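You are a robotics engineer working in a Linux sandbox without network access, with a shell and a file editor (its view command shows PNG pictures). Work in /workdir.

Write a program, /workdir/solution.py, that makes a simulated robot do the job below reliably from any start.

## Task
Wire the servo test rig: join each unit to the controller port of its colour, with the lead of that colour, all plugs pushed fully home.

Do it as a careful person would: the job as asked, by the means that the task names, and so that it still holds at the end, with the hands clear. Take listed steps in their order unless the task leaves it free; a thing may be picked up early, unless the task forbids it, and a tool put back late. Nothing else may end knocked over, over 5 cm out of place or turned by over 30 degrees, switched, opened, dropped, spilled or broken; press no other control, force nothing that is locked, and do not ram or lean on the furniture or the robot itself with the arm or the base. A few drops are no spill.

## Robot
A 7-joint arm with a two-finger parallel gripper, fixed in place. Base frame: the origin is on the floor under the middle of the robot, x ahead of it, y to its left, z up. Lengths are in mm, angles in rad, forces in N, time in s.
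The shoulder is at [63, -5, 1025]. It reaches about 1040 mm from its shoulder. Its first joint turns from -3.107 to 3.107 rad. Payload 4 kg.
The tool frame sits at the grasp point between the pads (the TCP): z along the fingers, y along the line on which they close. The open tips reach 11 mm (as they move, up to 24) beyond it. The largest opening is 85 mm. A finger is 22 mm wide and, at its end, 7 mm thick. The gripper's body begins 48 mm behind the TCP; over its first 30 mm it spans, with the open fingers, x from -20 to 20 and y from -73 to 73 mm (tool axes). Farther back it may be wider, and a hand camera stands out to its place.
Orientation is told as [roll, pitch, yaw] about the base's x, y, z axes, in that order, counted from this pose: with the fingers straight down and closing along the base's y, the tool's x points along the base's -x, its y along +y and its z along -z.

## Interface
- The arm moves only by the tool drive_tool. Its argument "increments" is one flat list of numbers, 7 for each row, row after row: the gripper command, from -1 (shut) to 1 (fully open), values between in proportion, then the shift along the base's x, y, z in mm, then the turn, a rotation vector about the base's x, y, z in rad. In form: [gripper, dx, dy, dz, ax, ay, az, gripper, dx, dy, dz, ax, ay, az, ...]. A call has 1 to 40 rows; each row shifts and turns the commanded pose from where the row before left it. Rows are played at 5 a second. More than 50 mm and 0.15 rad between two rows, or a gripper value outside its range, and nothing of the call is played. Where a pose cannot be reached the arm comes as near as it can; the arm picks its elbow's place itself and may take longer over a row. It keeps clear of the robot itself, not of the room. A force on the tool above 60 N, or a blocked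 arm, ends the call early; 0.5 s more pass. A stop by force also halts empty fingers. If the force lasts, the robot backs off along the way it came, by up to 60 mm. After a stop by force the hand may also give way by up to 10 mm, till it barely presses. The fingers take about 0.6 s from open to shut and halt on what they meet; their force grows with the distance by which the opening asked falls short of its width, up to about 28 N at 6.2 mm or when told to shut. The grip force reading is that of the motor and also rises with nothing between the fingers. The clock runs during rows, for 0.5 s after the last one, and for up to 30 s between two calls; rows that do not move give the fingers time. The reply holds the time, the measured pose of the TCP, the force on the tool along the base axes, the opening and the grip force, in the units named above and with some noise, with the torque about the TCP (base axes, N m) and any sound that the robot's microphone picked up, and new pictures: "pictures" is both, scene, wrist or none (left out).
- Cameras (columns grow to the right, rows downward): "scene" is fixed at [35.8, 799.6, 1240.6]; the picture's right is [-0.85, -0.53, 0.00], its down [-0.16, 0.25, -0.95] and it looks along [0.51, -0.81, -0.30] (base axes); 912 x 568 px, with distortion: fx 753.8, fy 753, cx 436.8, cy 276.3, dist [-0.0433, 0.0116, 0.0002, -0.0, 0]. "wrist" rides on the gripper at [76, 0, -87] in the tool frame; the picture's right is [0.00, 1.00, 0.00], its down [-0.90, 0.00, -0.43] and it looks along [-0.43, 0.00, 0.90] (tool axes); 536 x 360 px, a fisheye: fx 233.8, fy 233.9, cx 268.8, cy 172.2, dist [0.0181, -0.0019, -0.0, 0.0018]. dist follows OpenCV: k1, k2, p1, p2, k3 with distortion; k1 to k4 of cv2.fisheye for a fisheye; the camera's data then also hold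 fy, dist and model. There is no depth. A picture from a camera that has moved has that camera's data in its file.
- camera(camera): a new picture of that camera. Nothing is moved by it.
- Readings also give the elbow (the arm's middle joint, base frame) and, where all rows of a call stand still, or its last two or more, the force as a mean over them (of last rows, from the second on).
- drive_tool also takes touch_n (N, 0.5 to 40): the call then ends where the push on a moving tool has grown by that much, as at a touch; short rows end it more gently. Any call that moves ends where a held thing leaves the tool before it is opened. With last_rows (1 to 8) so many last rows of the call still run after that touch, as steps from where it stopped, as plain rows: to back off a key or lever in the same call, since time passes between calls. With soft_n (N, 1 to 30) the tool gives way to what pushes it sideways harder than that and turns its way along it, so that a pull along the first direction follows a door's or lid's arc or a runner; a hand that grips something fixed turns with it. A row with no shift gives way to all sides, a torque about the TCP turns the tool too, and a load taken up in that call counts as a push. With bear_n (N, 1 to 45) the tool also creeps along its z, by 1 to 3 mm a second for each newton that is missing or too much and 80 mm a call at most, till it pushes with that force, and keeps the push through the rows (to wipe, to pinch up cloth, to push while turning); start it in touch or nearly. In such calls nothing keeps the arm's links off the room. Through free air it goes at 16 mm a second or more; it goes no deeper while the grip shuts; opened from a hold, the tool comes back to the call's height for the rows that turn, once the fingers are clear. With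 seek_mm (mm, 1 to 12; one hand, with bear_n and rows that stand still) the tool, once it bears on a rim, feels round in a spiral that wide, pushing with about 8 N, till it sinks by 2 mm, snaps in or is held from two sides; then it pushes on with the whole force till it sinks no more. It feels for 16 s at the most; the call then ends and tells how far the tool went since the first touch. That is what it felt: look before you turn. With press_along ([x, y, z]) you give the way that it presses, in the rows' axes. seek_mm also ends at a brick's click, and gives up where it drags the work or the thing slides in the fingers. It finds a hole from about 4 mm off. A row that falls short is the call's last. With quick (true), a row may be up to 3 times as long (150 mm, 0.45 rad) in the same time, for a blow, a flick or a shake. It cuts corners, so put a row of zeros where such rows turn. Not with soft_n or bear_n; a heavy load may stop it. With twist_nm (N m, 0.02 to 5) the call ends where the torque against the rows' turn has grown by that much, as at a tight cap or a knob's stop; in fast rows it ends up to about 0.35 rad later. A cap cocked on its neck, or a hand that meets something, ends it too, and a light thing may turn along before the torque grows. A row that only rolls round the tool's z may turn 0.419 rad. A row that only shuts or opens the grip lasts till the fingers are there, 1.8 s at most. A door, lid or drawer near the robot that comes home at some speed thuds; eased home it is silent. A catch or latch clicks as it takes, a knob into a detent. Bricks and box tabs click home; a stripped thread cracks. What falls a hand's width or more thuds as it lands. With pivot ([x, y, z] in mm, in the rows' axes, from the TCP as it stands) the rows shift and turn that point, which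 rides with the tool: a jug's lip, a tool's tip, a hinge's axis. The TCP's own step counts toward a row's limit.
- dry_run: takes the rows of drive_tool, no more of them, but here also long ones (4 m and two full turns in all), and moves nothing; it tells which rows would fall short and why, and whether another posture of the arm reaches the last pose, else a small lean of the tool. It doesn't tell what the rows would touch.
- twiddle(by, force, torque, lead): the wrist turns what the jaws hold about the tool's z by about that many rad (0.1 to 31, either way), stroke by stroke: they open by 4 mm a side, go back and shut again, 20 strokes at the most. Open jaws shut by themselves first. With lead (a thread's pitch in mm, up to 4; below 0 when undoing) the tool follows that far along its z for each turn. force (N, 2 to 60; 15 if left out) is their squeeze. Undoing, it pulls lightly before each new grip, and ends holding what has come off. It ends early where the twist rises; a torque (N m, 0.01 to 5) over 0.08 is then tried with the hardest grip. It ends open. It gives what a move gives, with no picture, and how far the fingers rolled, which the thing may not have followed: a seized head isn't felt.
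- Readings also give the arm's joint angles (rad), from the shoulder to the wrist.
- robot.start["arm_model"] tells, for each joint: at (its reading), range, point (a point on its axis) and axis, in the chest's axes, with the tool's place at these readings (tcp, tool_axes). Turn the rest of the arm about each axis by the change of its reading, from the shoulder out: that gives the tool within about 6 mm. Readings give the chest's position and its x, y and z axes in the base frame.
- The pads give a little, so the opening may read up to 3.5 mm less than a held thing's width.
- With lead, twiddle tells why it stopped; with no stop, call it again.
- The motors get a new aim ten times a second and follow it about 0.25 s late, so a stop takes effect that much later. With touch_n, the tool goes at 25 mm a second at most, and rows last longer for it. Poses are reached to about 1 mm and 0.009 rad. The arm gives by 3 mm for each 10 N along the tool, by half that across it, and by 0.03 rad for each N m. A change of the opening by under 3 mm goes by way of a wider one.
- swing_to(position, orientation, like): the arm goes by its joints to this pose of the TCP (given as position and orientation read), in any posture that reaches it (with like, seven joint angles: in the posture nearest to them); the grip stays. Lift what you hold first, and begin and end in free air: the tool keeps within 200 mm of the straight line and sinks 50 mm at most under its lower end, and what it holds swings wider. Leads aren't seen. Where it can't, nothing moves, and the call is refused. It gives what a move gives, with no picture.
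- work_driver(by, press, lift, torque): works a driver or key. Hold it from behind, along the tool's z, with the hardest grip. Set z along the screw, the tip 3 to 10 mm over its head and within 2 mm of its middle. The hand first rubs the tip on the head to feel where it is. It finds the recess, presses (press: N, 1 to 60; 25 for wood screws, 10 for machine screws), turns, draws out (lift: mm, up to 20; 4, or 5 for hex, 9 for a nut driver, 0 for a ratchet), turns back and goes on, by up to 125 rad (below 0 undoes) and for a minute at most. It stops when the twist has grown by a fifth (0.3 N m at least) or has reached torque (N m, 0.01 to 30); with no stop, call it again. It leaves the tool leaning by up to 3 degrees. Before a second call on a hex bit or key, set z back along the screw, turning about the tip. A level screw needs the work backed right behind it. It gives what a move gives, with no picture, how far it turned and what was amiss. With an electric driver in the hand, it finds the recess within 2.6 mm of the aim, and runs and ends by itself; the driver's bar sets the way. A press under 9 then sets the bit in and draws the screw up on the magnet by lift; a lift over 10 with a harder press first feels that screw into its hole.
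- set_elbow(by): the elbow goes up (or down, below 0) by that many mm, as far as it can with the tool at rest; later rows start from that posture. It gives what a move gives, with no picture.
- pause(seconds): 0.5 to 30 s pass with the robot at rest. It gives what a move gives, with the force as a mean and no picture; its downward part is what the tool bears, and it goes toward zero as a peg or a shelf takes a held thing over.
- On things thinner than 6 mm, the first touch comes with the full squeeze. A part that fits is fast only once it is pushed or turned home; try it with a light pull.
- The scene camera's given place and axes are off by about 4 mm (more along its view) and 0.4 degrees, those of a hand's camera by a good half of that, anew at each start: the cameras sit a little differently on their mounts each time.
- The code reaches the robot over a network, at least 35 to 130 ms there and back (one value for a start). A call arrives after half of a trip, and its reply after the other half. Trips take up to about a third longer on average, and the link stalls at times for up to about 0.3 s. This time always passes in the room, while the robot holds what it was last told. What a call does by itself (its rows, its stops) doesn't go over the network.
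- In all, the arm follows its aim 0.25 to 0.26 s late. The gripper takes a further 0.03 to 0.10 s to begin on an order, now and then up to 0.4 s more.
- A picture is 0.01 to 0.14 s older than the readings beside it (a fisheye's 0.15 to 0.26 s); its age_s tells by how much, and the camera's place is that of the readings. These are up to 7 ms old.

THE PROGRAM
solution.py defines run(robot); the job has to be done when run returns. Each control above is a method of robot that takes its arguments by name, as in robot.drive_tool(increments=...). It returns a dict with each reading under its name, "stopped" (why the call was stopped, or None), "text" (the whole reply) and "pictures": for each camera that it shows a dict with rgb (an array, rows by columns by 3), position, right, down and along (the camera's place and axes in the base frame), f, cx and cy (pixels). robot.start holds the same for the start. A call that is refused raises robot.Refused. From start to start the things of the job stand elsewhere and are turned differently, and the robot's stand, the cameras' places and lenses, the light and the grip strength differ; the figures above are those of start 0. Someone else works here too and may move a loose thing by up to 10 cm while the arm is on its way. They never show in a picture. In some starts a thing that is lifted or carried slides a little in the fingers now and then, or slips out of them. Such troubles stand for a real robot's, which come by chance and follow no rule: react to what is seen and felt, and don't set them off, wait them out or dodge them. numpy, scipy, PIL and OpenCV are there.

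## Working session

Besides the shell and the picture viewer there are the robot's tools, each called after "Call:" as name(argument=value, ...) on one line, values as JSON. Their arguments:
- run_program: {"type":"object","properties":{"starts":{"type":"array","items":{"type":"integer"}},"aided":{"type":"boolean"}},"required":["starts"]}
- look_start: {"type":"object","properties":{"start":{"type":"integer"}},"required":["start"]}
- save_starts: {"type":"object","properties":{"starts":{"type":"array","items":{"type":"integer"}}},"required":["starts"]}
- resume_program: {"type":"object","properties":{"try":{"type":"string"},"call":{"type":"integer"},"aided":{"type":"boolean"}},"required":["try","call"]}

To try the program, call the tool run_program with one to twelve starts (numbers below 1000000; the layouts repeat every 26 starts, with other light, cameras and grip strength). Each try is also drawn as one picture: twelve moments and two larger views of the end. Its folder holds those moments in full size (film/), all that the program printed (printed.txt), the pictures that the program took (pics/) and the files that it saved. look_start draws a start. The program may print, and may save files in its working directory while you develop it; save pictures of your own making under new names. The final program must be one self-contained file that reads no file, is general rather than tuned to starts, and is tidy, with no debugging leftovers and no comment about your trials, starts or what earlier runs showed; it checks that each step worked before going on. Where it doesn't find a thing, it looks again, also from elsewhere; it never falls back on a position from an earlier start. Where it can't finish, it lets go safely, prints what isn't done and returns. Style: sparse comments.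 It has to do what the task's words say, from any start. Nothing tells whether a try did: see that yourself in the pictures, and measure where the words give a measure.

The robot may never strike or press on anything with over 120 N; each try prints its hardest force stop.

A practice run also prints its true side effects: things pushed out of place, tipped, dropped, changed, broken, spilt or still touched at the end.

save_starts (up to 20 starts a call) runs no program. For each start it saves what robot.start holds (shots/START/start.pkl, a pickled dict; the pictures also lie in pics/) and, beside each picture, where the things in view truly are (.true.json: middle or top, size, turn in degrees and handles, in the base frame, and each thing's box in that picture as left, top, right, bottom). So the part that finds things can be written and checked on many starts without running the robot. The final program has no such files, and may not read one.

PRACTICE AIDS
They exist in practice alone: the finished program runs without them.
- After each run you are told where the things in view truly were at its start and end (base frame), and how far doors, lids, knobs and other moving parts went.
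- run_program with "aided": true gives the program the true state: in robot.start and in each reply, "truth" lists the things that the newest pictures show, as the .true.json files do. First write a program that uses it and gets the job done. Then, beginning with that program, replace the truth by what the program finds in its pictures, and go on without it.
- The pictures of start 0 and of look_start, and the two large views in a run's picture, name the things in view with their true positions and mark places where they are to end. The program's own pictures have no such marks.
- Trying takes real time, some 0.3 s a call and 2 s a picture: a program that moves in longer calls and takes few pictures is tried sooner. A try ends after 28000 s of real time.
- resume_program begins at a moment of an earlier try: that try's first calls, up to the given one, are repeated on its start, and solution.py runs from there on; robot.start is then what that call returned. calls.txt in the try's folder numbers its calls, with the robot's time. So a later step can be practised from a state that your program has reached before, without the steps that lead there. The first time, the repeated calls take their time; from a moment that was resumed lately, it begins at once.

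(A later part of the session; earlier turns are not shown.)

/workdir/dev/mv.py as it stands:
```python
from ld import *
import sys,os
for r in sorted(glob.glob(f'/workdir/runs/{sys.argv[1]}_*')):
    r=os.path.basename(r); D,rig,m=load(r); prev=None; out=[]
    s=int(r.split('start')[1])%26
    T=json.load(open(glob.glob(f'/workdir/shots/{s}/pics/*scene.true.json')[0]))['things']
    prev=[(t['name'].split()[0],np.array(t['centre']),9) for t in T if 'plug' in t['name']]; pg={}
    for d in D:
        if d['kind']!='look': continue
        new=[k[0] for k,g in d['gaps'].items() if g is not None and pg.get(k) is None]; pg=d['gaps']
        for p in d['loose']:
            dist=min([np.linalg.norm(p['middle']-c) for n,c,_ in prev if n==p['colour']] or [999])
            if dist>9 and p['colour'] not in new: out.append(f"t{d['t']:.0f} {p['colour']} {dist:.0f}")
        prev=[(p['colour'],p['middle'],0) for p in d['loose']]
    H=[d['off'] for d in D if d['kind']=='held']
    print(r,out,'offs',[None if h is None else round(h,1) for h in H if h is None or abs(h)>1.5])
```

View /tmp/b.png

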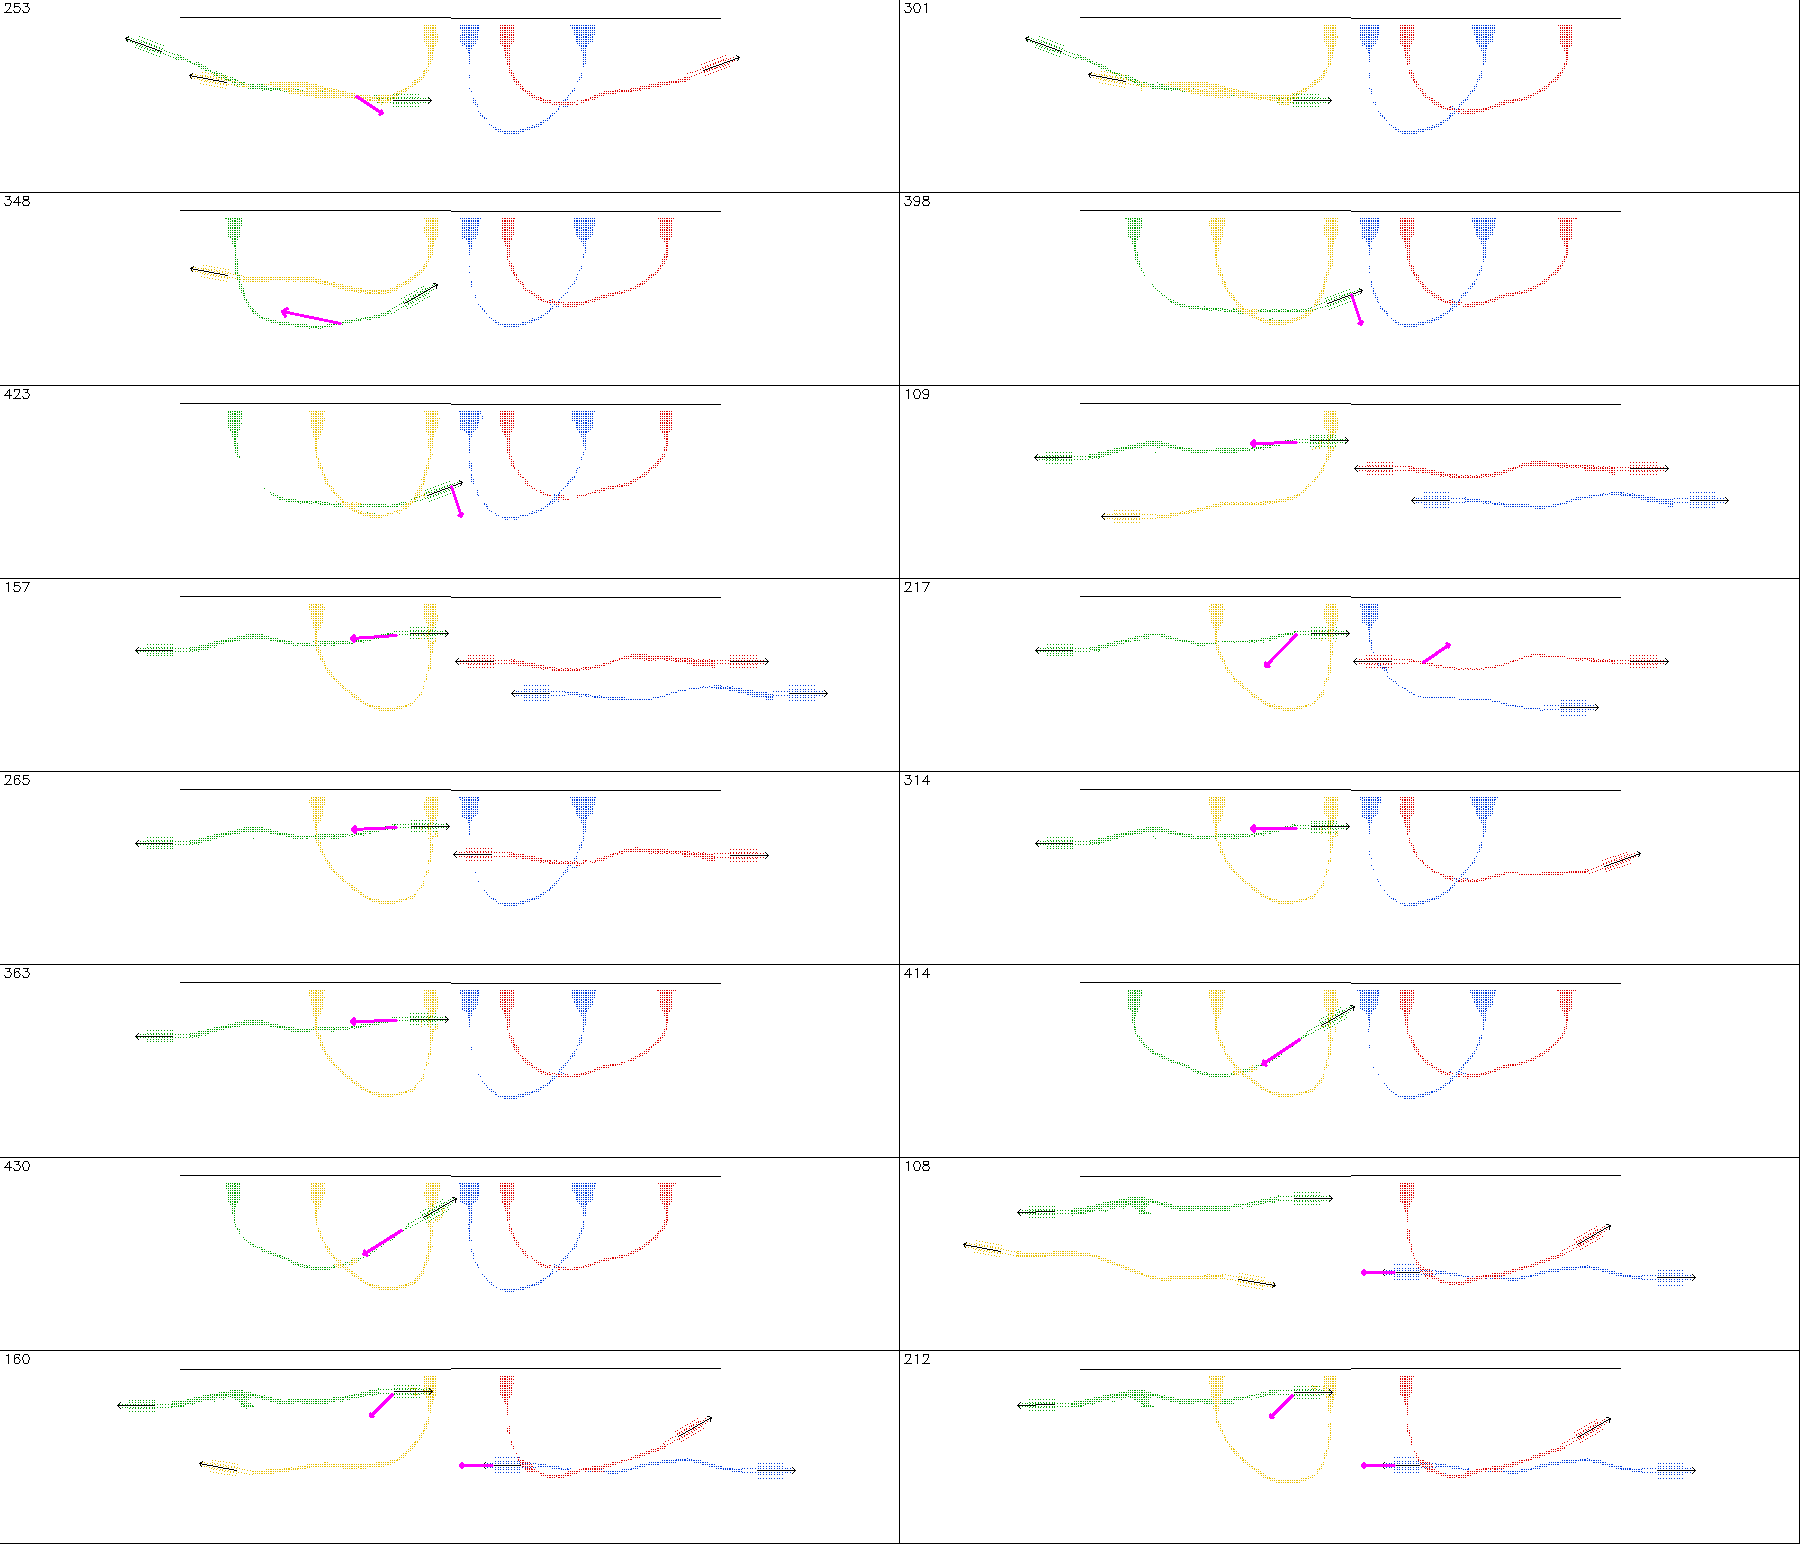

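```bash
cd /workdir/dev; wc -l p1.py p2.py p3.py dbg.py ld.py mv.py; cat p1.py
```

```text
  369 p1.py
  148 p2.py
  550 p3.py
   76 dbg.py
   27 ld.py
   16 mv.py
 1186 total
"""Wire the servo test rig: each lead joins a unit to the controller port of its colour."""
from dataclasses import dataclass, replace
from functools import lru_cache
from itertools import product

import cv2
import numpy as np
from scipy import ndimage
from scipy.optimize import least_squares
from scipy.spatial.transform import Rotation

UP = np.array([0.0, 0.0, 1.0])
FINGERS_DOWN = np.diag([-1.0, 1.0, -1.0])

# Colours as (log R/G, log B/G); those of the leads are counted from the wood's.
WOOD = np.array([0.15, -0.23])
HUES = {"green": (-0.62, -0.15), "yellow": (0.02, -0.72), "blue": (-0.66, 0.88), "red": (0.68, 0.20)}
GREY_AS_BLUE = 0.25

# Sizes of the parts, in mm.
PORT_OFFSETS = {"green": 63.0, "yellow": 21.0, "blue": -21.0, "red": -63.0}
SOCKET_HEIGHT = 30.0
BODY_LENGTH = {"green": 28.0, "yellow": 28.0, "blue": 27.0, "red": 28.0}
BODY_WIDTH = {"green": 13.0, "yellow": 13.0, "blue": 17.0, "red": 13.0}
PIN_LENGTH = {"green": 14.0, "yellow": 14.0, "blue": 10.0, "red": 10.0}
AXIS_HEIGHT = 6.5
SLEEVE_LENGTH = 8.0
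BOARD_HALF_LENGTH = 300.0
PATCH_SIZE = (32.0, 22.0)

REACH = 712.0
WRIST_TO_TCP = 309.5
FINGER_TIP = 24.3
GRIP_DEPTH = 19.5
CARRY_HEIGHT = 52.0
SAFE_HEIGHT = 130.0
HOME_FORCE = 17.0
NEWTONS_PER_MM = 1.9


class Trouble(Exception):
    """A step did not work out."""


def unit(v):
    return v / (np.linalg.norm(v) + 1e-12)


def wrap(angle):
    return (angle + np.pi) % (2 * np.pi) - np.pi


def heading(yaw):
    return np.array([np.cos(yaw), np.sin(yaw), 0.0])


def turned(yaw, rise=0.0, roll=0.0):
    return Rotation.from_euler("xyz", [roll, -rise, yaw]).as_matrix()


def tool_axes(yaw, lean):
    """Fingers down and leaning forward along the heading, the camera behind them."""
    return turned(yaw, lean) @ FINGERS_DOWN


def hand_size(opening, above_tip):
    """Half the hand's size along the tool's x and y, that far above the finger tips."""
    return (np.interp(above_tip, [0, 20, 44], [11, 13.5, 19.5]),
            np.interp(above_tip, [4, 7, 38, 44, 92], [7, 14, 14, 30.5, 57.5]) + opening / 2)


@lru_cache(None)
def hand_outline(opening):
    """Points on the outside of the hand and its camera, in the tool frame."""
    above_tip = np.arange(0.0, 93.0, 2.0)
    deep, wide = hand_size(opening, above_tip)
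    sides = [np.column_stack([x * deep, y * wide, FINGER_TIP - above_tip]) for x in (-1, 0, 1) for y in (-1, 1)]
    return np.vstack(sides + [list(product((-55, 64, 100), (-30, 0, 30), (-85,)))])


class Arm:
    # Wrist turned over: joint 7 then has its free range around "camera toward the robot".
    POSTURE = np.array([0.35, 0.1, 0.4, 1.8, 2.7, -0.95, 0.15])

    def __init__(self, robot):
        self.robot = robot
        self.model = robot.start["arm_model"]
        self.chest = np.array(robot.start["chest position"])
        self.shoulder = self.chest + [self.model["point"][0][0], 0.0, 0.0]
        self.opening = 85.0
        self._read(robot.start)
        self.aim, self.aim_axes = self.position, self.axes

    def _read(self, reply):
        self.reply = reply
        self.position = np.array(reply["position"])
        self.axes = Rotation.from_euler("xyz", reply["orientation"]).as_matrix() @ FINGERS_DOWN
        self.force = np.array(reply.get("mean force", reply["force"]))
        self.width = reply["gripper_width"]
        self.joints = np.array(reply["joint angles"])

    def _forward(self, joints):
        axes, shift = np.eye(3), np.zeros(3)
        for axis, point, by in zip(self.model["axis"], self.model["point"], joints - self.model["at"]):
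            turn = Rotation.from_rotvec(unit(np.array(axis)) * by).as_matrix()
            shift = shift + axes @ (point - turn @ point)
            axes = axes @ turn
        return axes @ self.model["tcp"] + shift + self.chest, axes @ np.array(self.model["tool_axes"]).T

    def take_posture(self):
        for steps in (1, 3, 6):
            try:
                for joints in np.linspace(self.joints, self.POSTURE, steps + 1)[1:]:
                    position, axes = self._forward(joints)
                    angles = Rotation.from_matrix(axes @ FINGERS_DOWN).as_euler("xyz")
                    self._read(self.robot.swing_to(position=position.tolist(), orientation=angles.tolist(),
                                                   like=joints.tolist()))
                    self.aim, self.aim_axes = self.position, self.axes
            except self.robot.Refused:
                continue
            if np.abs(self.joints - self.POSTURE).max() < 0.6:
                return
        raise Trouble("the arm does not get into its working posture")

    def stretch(self, position, axes):
        return np.linalg.norm(position - WRIST_TO_TCP * axes[:, 2] - self.shoulder)

    def within_reach(self, position, axes):
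        position = np.array(position, float)
        while self.stretch(position, axes) > REACH:
            position -= 5 * unit((position - self.shoulder) * [1, 1, 0])
        return position

    def follow(self, path, opening=None, step=45.0, turn=0.14, rest=0, **options):
        """Drives through (position, axes) pairs; returns whether it got through without a stop."""
        if opening is not None:
            self.opening = opening
        grip = float(np.clip(self.opening / 42.5 - 1, -1, 1))
        rows = []
        for position, axes in path:
            shift = position - self.aim
            spin = Rotation.from_matrix(axes @ self.aim_axes.T).as_rotvec()
            count = int(np.ceil(max(np.linalg.norm(shift) / step, np.linalg.norm(spin) / turn) - 1e-6))
            rows += [[grip, *(shift / count), *(spin / count)] for _ in range(count)]
            self.aim, self.aim_axes = np.array(position, float), axes
        rows += [[grip] + [0.0] * 6] * (rest if rows else max(rest, 1))
        picture = options.pop("pictures", "none")
        for first in range(0, len(rows), 40):
            last = first + 40 >= len(rows)
            flat = [float(v) for row in rows[first:first + 40] for v in row]
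            self._read(self.robot.drive_tool(increments=flat, pictures=picture if last else "none", **options))
            if self.reply["stopped"]:
                self.aim, self.aim_axes = self.position, self.axes
                return False
        return True

    def go(self, position, axes=None, **options):
        return self.follow([(np.array(position, float), self.aim_axes if axes is None else axes)], **options)

    def settle(self, point=np.zeros(3), tolerance=0.6, tries=4):
        """In free air, trims away what a point of the tool is off its aim."""
        position, axes = self.aim, self.aim_axes
        for _ in range(tries):
            tilt = Rotation.from_matrix(axes @ self.axes.T).magnitude()
            error = position + axes @ point - self.position - self.axes @ point
            if np.abs(error).max() < tolerance and tilt < 0.03:
                return
            self.aim = position - error * (0.7 if np.abs(error).max() < 4 else 1.0)
            self.aim_axes = self.axes if tilt >= 0.03 else axes
            self.go(position, axes, rest=1)
        if np.linalg.norm(self.position - position) > max(3.0, 2 * tolerance):
            raise Trouble("the hand does not get to its place")

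    def grip(self, opening, rest=2, **options):
        return self.follow([], opening=opening, rest=rest, **options)

    def picture(self):
        pictures = self.reply.get("pictures") or {}
        return pictures.get("wrist") or self.robot.camera(camera="wrist")["pictures"]["wrist"]


class View:
    """One picture of the hand's camera, with how much each pixel has of each lead colour."""

    # Where a shut and an open finger stand in the picture, in focal lengths from its middle.
    SHUT = np.array([(-1.2, 0.26), (-0.3, 0.22), (-0.14, 0.06), (-0.02, 0.06), (-0.02, 0.52)])
    OPEN = np.array([(-1.2, 0.26), (-0.56, 0.26), (-0.46, 0.07), (-0.27, 0.07), (-0.27, 0.52)])

    def __init__(self, picture, mount, opening=85.0):
        self.rgb = picture["rgb"]
        self.given_place = np.array(picture["position"], float)
        u, _, vt = np.linalg.svd(np.array([picture["right"], picture["down"], picture["along"]], float))
        self.given_axes = u @ vt
        self.focal = np.array([picture["f"], picture.get("fy", picture["f"])])
        self.middle = np.array([picture["cx"], picture["cy"]])
        self.bend = np.array(picture["dist"][:4])
        self.correct(mount)

        rows, cols = np.indices(self.rgb.shape[:2])
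        self.clear = (np.hypot(cols - self.middle[0], rows - self.middle[1]) < self.middle[0] - 12).astype("u1")
        finger = self.SHUT + (self.OPEN - self.SHUT) * opening / 85
        outline = np.vstack([finger, finger[::-1] * [-1, 1], [(1.2, 1.0), (-1.2, 1.0)]])
        cv2.fillPoly(self.clear, [(outline * self.focal + self.middle).astype("i4")], 0)

        logs = np.log(cv2.GaussianBlur(self.rgb.astype("f4"), (0, 0), 0.5) + 8)
        chroma = np.dstack([logs[..., 0] - logs[..., 1], logs[..., 2] - logs[..., 1]])
        wood, sample = WOOD, chroma[self.clear > 0][::7]
        for _ in range(2):
            near = sample[np.linalg.norm(sample - wood, axis=1) < 0.12]
            wood = np.median(near, axis=0) if len(near) > 200 else wood
        self.maps = {}
        for colour, hue in HUES.items():
            length = np.hypot(*hue)
            along = (chroma - wood) @ hue / length
            across = np.abs((chroma - wood) @ [-hue[1], hue[0]]) / length
            gate = np.clip((0.12 + 0.45 * along - across) / 0.1, 0, 1)
            floor = GREY_AS_BLUE if colour == "blue" else 0.0
            self.maps[colour] = (np.clip((along / length - floor) / (1 - floor), 0, 1.3) * gate).astype("f4")

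        # A colour can be judged where neither a finger nor another lead is in the way.
        self.open_to = {}
        for colour in HUES:
            others = np.max([self.maps[other] for other in HUES if other != colour], 0)
            self.open_to[colour] = self.clear * (cv2.dilate(others, np.ones((3, 3))) < 0.45)

    def correct(self, mount):
        self.place = self.given_place + self.given_axes.T @ mount[:3]
        self.axes = Rotation.from_rotvec(mount[3:]).as_matrix() @ self.given_axes

    def project(self, points):
        local = (points - self.place) @ self.axes.T
        radius = np.hypot(local[..., 0], local[..., 1]) + 1e-9
        angle = np.arctan2(radius, local[..., 2])
        bent = angle * (1 + angle ** 2 * np.polyval(self.bend[::-1], angle ** 2))
        return local[..., :2] * (bent / radius)[..., None] * self.focal + self.middle

    def pixels(self, points):
        return self.project(points).astype("f4").reshape(-1, points.shape[-2], 2)

    def sample(self, image, points, pixels=None):
        pixels = self.pixels(points) if pixels is None else pixels
        return cv2.remap(image, pixels, None, cv2.INTER_LINEAR).reshape(points.shape[:-1])


class Rig:
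    """Frame of the row of sockets: 'side' runs to the left, 'out' from their faces toward the robot."""

    def __init__(self, middle, yaw):
        self.middle, self.yaw = np.array(middle, float), yaw
        self.inward, self.left = heading(yaw), heading(yaw + np.pi / 2)
        self.bench = self.middle[2] - SOCKET_HEIGHT
        self.sockets = {}

    def point(self, side, out, height):
        side, out, height = (np.asarray(v, float)[..., None] for v in (side, out, height))
        return self.middle + side * self.left - out * self.inward + (height - SOCKET_HEIGHT) * UP

    def local(self, points):
        offset = points - self.middle
        return np.stack([offset @ self.left, -offset @ self.inward, offset[..., 2] + SOCKET_HEIGHT], -1)

    def room(self, points):
        """How far the points stay from the board, the boxes, the servo, the sensor and the joystick."""
        side, out, height = self.local(points).T
        servo, sensor, stick = (self.local(self.sockets[colour, "unit"])[0] for colour in ("yellow", "blue", "green"))
        blocks = [(0, BOARD_HALF_LENGTH, 0, 6), (0, 276, 0, 44), (servo, 34, -10, 70), (sensor, 34, -10, 70),
                  (stick, 15, -12, 95)]
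        return min(np.max([np.abs(side - middle) - half, out - front, height - top], 0).min()
                   for middle, half, front, top in blocks)


def agreed_colours(views, points, reach=1e4):
    """For each colour, the least that any view shows of it at the points; 0 where under two views see them."""
    least = {colour: np.ones(points.shape[:-1], "f4") for colour in HUES}
    seen = {colour: np.zeros(points.shape[:-1], "u1") for colour in HUES}
    for view in views:
        pixels = view.pixels(points)
        near = np.linalg.norm(points - view.place, axis=-1) < reach
        for colour in HUES:
            clear = near & (view.sample(view.open_to[colour], points, pixels) > 0)
            amount = view.sample(view.maps[colour], points, pixels) / 0.7
            least[colour] = np.where(clear, np.minimum(least[colour], amount), least[colour])
            seen[colour] += clear
    return {colour: least[colour] * (seen[colour] >= 2) for colour in HUES}


def find_controller(views, guess, spans, turns=(0.0,)):
    """Searches a box around the guess for the four colour patches in a row; returns a Rig and its score."""
    step, best = 3.0, (None, -1.0)
    side, out, up = np.meshgrid(*[np.arange(-s, s + 1.0, step) for s in np.add(spans, [81, 0, 9])], indexing="ij")
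    for turn in turns:
        frame = Rig(guess.middle, guess.yaw + turn)
        points = frame.point(side, out, SOCKET_HEIGHT + up)
        colours = agreed_colours(views, points.reshape(len(points), -1, 3))
        each = []
        for colour, offset in PORT_OFFSETS.items():
            patch = ndimage.uniform_filter(colours[colour].reshape(side.shape), (11, 1, 7), mode="constant")
            each.append(np.roll(patch, -round(offset / step), axis=0))
        score = (np.mean(each, 0) + np.min(each, 0)) / 2
        peak = np.unravel_index(np.argmax(score), score.shape)
        if score[peak] > best[1]:
            best = Rig(points[peak], frame.yaw), score[peak]
    return best


def find_unit(views, rig, colour):
    side, up = np.meshgrid(np.arange(-BOARD_HALF_LENGTH, BOARD_HALF_LENGTH), np.arange(-8.0, 9.0, 2.0))
    amount = agreed_colours(views, rig.point(side, 0.0, SOCKET_HEIGHT + up), 330)[colour].mean(0)
    score = ndimage.uniform_filter1d(amount * (np.abs(side[0]) > 90), 31)
    if score.max() < 0.25:
        raise Trouble(f"the {colour} unit is not found")
    return rig.point(side[0, np.argmax(score)], 0.0, SOCKET_HEIGHT)


def patch_middle(view, rig, colour, guess):
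    """Pixel of the middle of a socket's colour patch, or None if the patch isn't wholly in sight."""
    grain = 0.25
    across, up = np.meshgrid(np.arange(-27, 27, grain), np.arange(-22, 22, grain))
    points = guess + across[..., None] * rig.left + up[..., None] * UP
    pixels = view.pixels(points)
    amount = view.sample(view.maps[colour], points, pixels)
    level = np.percentile(amount[(np.abs(across) < 14) & (np.abs(up) < 9)], 70)
    count, labels, stats, _ = cv2.connectedComponentsWithStats((amount > 0.5 * level).astype("u1"))
    if level < 0.4 or count < 2:
        return None
    k = 1 + np.argmax(stats[1:, cv2.CC_STAT_AREA])
    blob = labels == k
    moments = cv2.moments(cv2.convexHull(np.argwhere(blob)[:, ::-1].astype("i4")))
    wide, high = stats[k, 2:4] * grain
    whole = 28 < wide < 37 and 18 < high < 27 and moments["m00"] * grain ** 2 > 0.86 * wide * high
    if not whole or not view.sample(view.clear, points, pixels)[blob].all():
        return None
    col, row = moments["m10"] / moments["m00"], moments["m01"] / moments["m00"]
    return view.project(guess + (across[0, 0] + col * grain) * rig.left + (up[0, 0] + row * grain) * UP)


def calibrate(views, rig, bench=None):
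    """Fits the sockets' places and the camera's true seat on the hand together. Returns (rig, mount)."""
    keys = [(colour, "port") for colour in HUES]
    places = np.array([rig.point(PORT_OFFSETS[colour], 0.0, SOCKET_HEIGHT) for colour in HUES])
    mount = np.zeros(6)
    for turn in range(4):
        if turn == 2:
            keys += [(colour, "unit") for colour in HUES]
            places = np.vstack([places, *(find_unit(views, rig, colour) for colour in HUES)])
        sights = [(view, k, patch_middle(view, rig, keys[k][0], places[k])) for view in views
                  for k in range(len(keys)) if np.linalg.norm(view.place - places[k]) < 290]
        sights = [sight for sight in sights if sight[2] is not None]

        def misfit(values):
            for view in views:
                view.correct(values[:6])
            points = values[8:].reshape(-1, 3)
            local = Rig(points.mean(0), values[6]).local(points)
            errors = [view.project(points[k]) - pixel for view, k, pixel in sights]
            errors.append([0.0 if bench is None else (values[7] - SOCKET_HEIGHT - bench) * 4])
            return np.concatenate(errors + [values[:3] * 0.05, values[3:6] * 30, local[:, 1] * 0.4,
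                                            (points[:, 2] - values[7]) * 0.8, (points - places).ravel() * 0.002])

        fit = least_squares(misfit, np.r_[mount, rig.yaw, rig.middle[2], places.ravel()],
                            loss="soft_l1", f_scale=0.3, x_scale="jac")
        errors = misfit(fit.x)[:2 * len(sights)]
        mount, places = fit.x[:6], fit.x[8:].reshape(-1, 3)
        rig = Rig(places[:4].mean(0), fit.x[6])
    unseen = [key for k, key in enumerate(keys) if not any(sight[1] == k for sight in sights)]
    if unseen or len(sights) < 16 or np.median(np.abs(errors)) > 0.4:
        raise Trouble(f"the sockets are not seen well enough {unseen or ''}")
    rig.sockets = dict(zip(keys, places))
    return rig, mount
```

```bash
cd /workdir/dev; cat p2.py
```

```text
@dataclass
class Plug:
    """Pose of the middle of a plug's body; its x axis points toward the pin."""
    colour: str
    middle: np.ndarray
    yaw: float
    rise: float = 0.0
    roll: float = 0.0
    misfit: float = 0.0
    backdrop: np.ndarray = None

    @property
    def axes(self):
        return turned(self.yaw, self.rise, self.roll)

    def along(self, by):
        return self.middle + by * self.axes[:, 0]

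    def moved(self, by):
        return replace(self, middle=self.middle + turned(self.yaw) @ by[:3], yaw=self.yaw + by[3],
                       rise=self.rise + by[4], roll=self.roll + by[5])

    def skin(self):
        """Points over the plug's top, from its sleeve to its pin."""
        half, wide = BODY_LENGTH[self.colour] / 2, BODY_WIDTH[self.colour] / 2
        body = product(np.linspace(-half, half, 10), np.linspace(-wide, wide, 5), [4.0])
        line = product(np.arange(-half - 18, half + PIN_LENGTH[self.colour], 3.0), (-2.0, 2.0), [1.0])
        return self.middle + np.array([*body, *line]) @ self.axes.T

    def solids(self):
        """Corner points of the body, of the sleeve behind it, and of the room where the cord may run."""
        half, angle = BODY_LENGTH[self.colour] / 2, np.arange(20) * np.pi / 10
        circle = np.column_stack([0 * angle, np.cos(angle), np.sin(angle)])
        section = circle * AXIS_HEIGHT
        if self.colour == "blue":
            section = circle * 1.5 + np.sign(circle + 1e-9) * [0, BODY_WIDTH["blue"] / 2 - 1.5, AXIS_HEIGHT - 1.5]
        end = -half - SLEEVE_LENGTH
        rings = [((section, half), (section, -half)), ((circle * 3.9, -half), (circle * 2.7, end)),
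                 ((circle * 3.5, end + 1), (circle * 9, end - 12))]
        axes = self.axes
        return [self.middle + np.vstack([ring + [x, 0, 0] for ring, x in pair]) @ axes.T for pair in rings]


def depth_inside(outline, pixels):
    """How far the pixels lie inside the convex hull of the outline's points."""
    hull = outline[cv2.convexHull(outline.astype("f4"), returnPoints=False).ravel()]
    edges = np.roll(hull, -1, 0) - hull
    lengths = np.linalg.norm(edges, axis=1)
    normals = (edges[:, ::-1] * [-1, 1] / (lengths[:, None] + 1e-9))[lengths > 0.05]
    return (pixels @ normals.T - (hull[lengths > 0.05] * normals).sum(1)).min(1)


def outline_evidence(view, plug, band):
    """The pixels on and around a plug's outline, and how far each is covered by its colour."""
    body, sleeve, cord = (view.project(points) for points in plug.solids())
    both = np.vstack([body, sleeve])
    low = np.maximum(both.min(0) - band - 2, 0).astype(int)
    high = np.minimum(both.max(0) + band + 3, view.clear.shape[::-1]).astype(int)
    if (high - low < 8).any():
        return None
    crop = np.s_[low[1]:high[1], low[0]:high[0]]
    pixels = np.indices(high[::-1] - low[::-1]).reshape(2, -1).T[:, ::-1] + low.astype(float)
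    in_body = depth_inside(body, pixels)
    inside = np.maximum(in_body, depth_inside(sleeve, pixels))
    amount = cv2.morphologyEx(view.maps[plug.colour][crop], cv2.MORPH_CLOSE, np.ones((3, 3))).ravel()
    usable = view.open_to[plug.colour][crop].ravel() > 0
    core = usable & (in_body > 0)
    if core.sum() < max(0.5 * (in_body > 0).sum(), 30):
        return None
    level = max(0.9 * np.percentile(amount[core], 60), 0.45)
    chosen = usable & (np.abs(inside) < band) & ((depth_inside(cord, pixels) < -1) | (in_body > -1))
    if plug.backdrop is not None:
        chosen &= depth_inside(view.project(plug.backdrop), pixels) < -3
    if chosen.sum() < 30:
        return None
    return view, pixels[chosen], np.minimum(amount[chosen] / level, 1)


def fit_plug(plug, views, slack=(30, 30, 1.5, 1.0, 0.05, 0.05), rounds=(7, 4)):
    """Fits the plug's outline to the views; 'slack' is how far its place and angles are expected to be off."""
    slack, values = np.array(slack, float), np.zeros(7)
    for band in rounds:
        evidence = [e for e in (outline_evidence(view, plug.moved(values), band) for view in views) if e]
        if not evidence:
            return None

        def errors(values):
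            body, sleeve, _ = plug.moved(values).solids()
            parts = []
            for view, pixels, covered in evidence:
                inside = np.maximum(depth_inside(view.project(body), pixels), depth_inside(view.project(sleeve), pixels))
                parts.append(0.5 + 0.5 * np.tanh((inside + values[6]) * 3.2 / band) - covered)
            return parts

        def misfit(scaled):
            values = scaled * scale
            return np.concatenate(errors(values) + [0.5 * values[:6] / slack, [values[6]]])

        scale = np.array([1, 1, 1, 0.05, 0.05, 0.05, 1])
        values = scale * (least_squares(lambda x: misfit(x - 10), values / scale + 10, diff_step=2e-3, loss="soft_l1",
                                        f_scale=0.5, xtol=5e-4, ftol=1e-3, max_nfev=15).x - 10)
    fitted = plug.moved(values)
    fitted.misfit = max(float(np.sqrt(np.mean(part ** 2))) for part in errors(values))
    return fitted


def plug_template(colour, yaw):
    """Weights on a 1 mm grid (rows run out from the rig, columns to its left) that answer to a lying plug."""
    out, side = np.mgrid[-32:33, -32:33]
    along = side * np.sin(yaw) - out * np.cos(yaw)
    across = np.abs(side * np.cos(yaw) + out * np.sin(yaw))
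    half, wide = BODY_LENGTH[colour] / 2, BODY_WIDTH[colour] / 2
    zones = [((np.abs(along) < half - 1) & (across < wide - 1), 0.8),
             ((along < -half) & (along > -half - 13) & (across < 2.5), 0.2),
             ((np.abs(along) < half) & (across > wide + 3) & (across < wide + 7), -0.5),
             ((along < -half - 4) & (along > -half - 10) & (across > 6) & (across < 9), -0.15),
             ((along > half + 3) & (along < half + 13) & (across < 5), -0.35)]
    return sum(zone * weight / zone.sum() for zone, weight in zones).astype("f4")


def find_loose_plugs(views, rig, count):
    """Up to count[colour] plugs of each colour that lie on the bench in front of the rig."""
    out, side = np.mgrid[-40:250, -600:600].astype(float)
    amounts = agreed_colours(views, rig.point(side, out, AXIS_HEIGHT), 470)
    free = (out > 3) | (np.abs(side) > BOARD_HALF_LENGTH)
    found = []
    for colour in HUES:
        amount = cv2.morphologyEx((amounts[colour] * free).astype("f4"), cv2.MORPH_CLOSE, np.ones((5, 5)))
        hidden = np.max([amounts[other] for other in HUES if other != colour], 0) > 0.5
        amount = np.where(hidden, np.maximum(amount, 0.4), amount).astype("f4")
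        bulk, plugs = cv2.blur(amount * ~hidden, (11, 11)), []
        padded, yaws = np.pad(amount, 46), np.arange(36) * np.pi / 18
        while len(plugs) < 5 and bulk.max() > 0.5 and count[colour]:
            row, col = np.unravel_index(np.argmax(bulk), bulk.shape)
            crop = padded[row:row + 93, col:col + 93]
            scores = np.array([cv2.matchTemplate(crop, plug_template(colour, yaw), cv2.TM_CCORR) for yaw in yaws])
            k, down, right = np.unravel_index(np.argmax(scores), scores.shape)
            spot = side[row, col] + right - 14, out[row, col] + down - 14
            plug = Plug(colour, rig.point(*spot, AXIS_HEIGHT), wrap(rig.yaw + yaws[k]))
            bulk[np.hypot(side - side[row, col], out - out[row, col]) < 12] = 0
            bulk[np.hypot(side - spot[0], out - spot[1]) < 19] = 0
            if all(np.linalg.norm(plug.middle - other.middle) > 12 for _, other in plugs):
                plugs.append((scores.max(), plug))
        plugs.sort(key=lambda pair: -pair[0])
        found += [plug for score, plug in plugs[:count[colour]] if score > 0.5]
    return found
```

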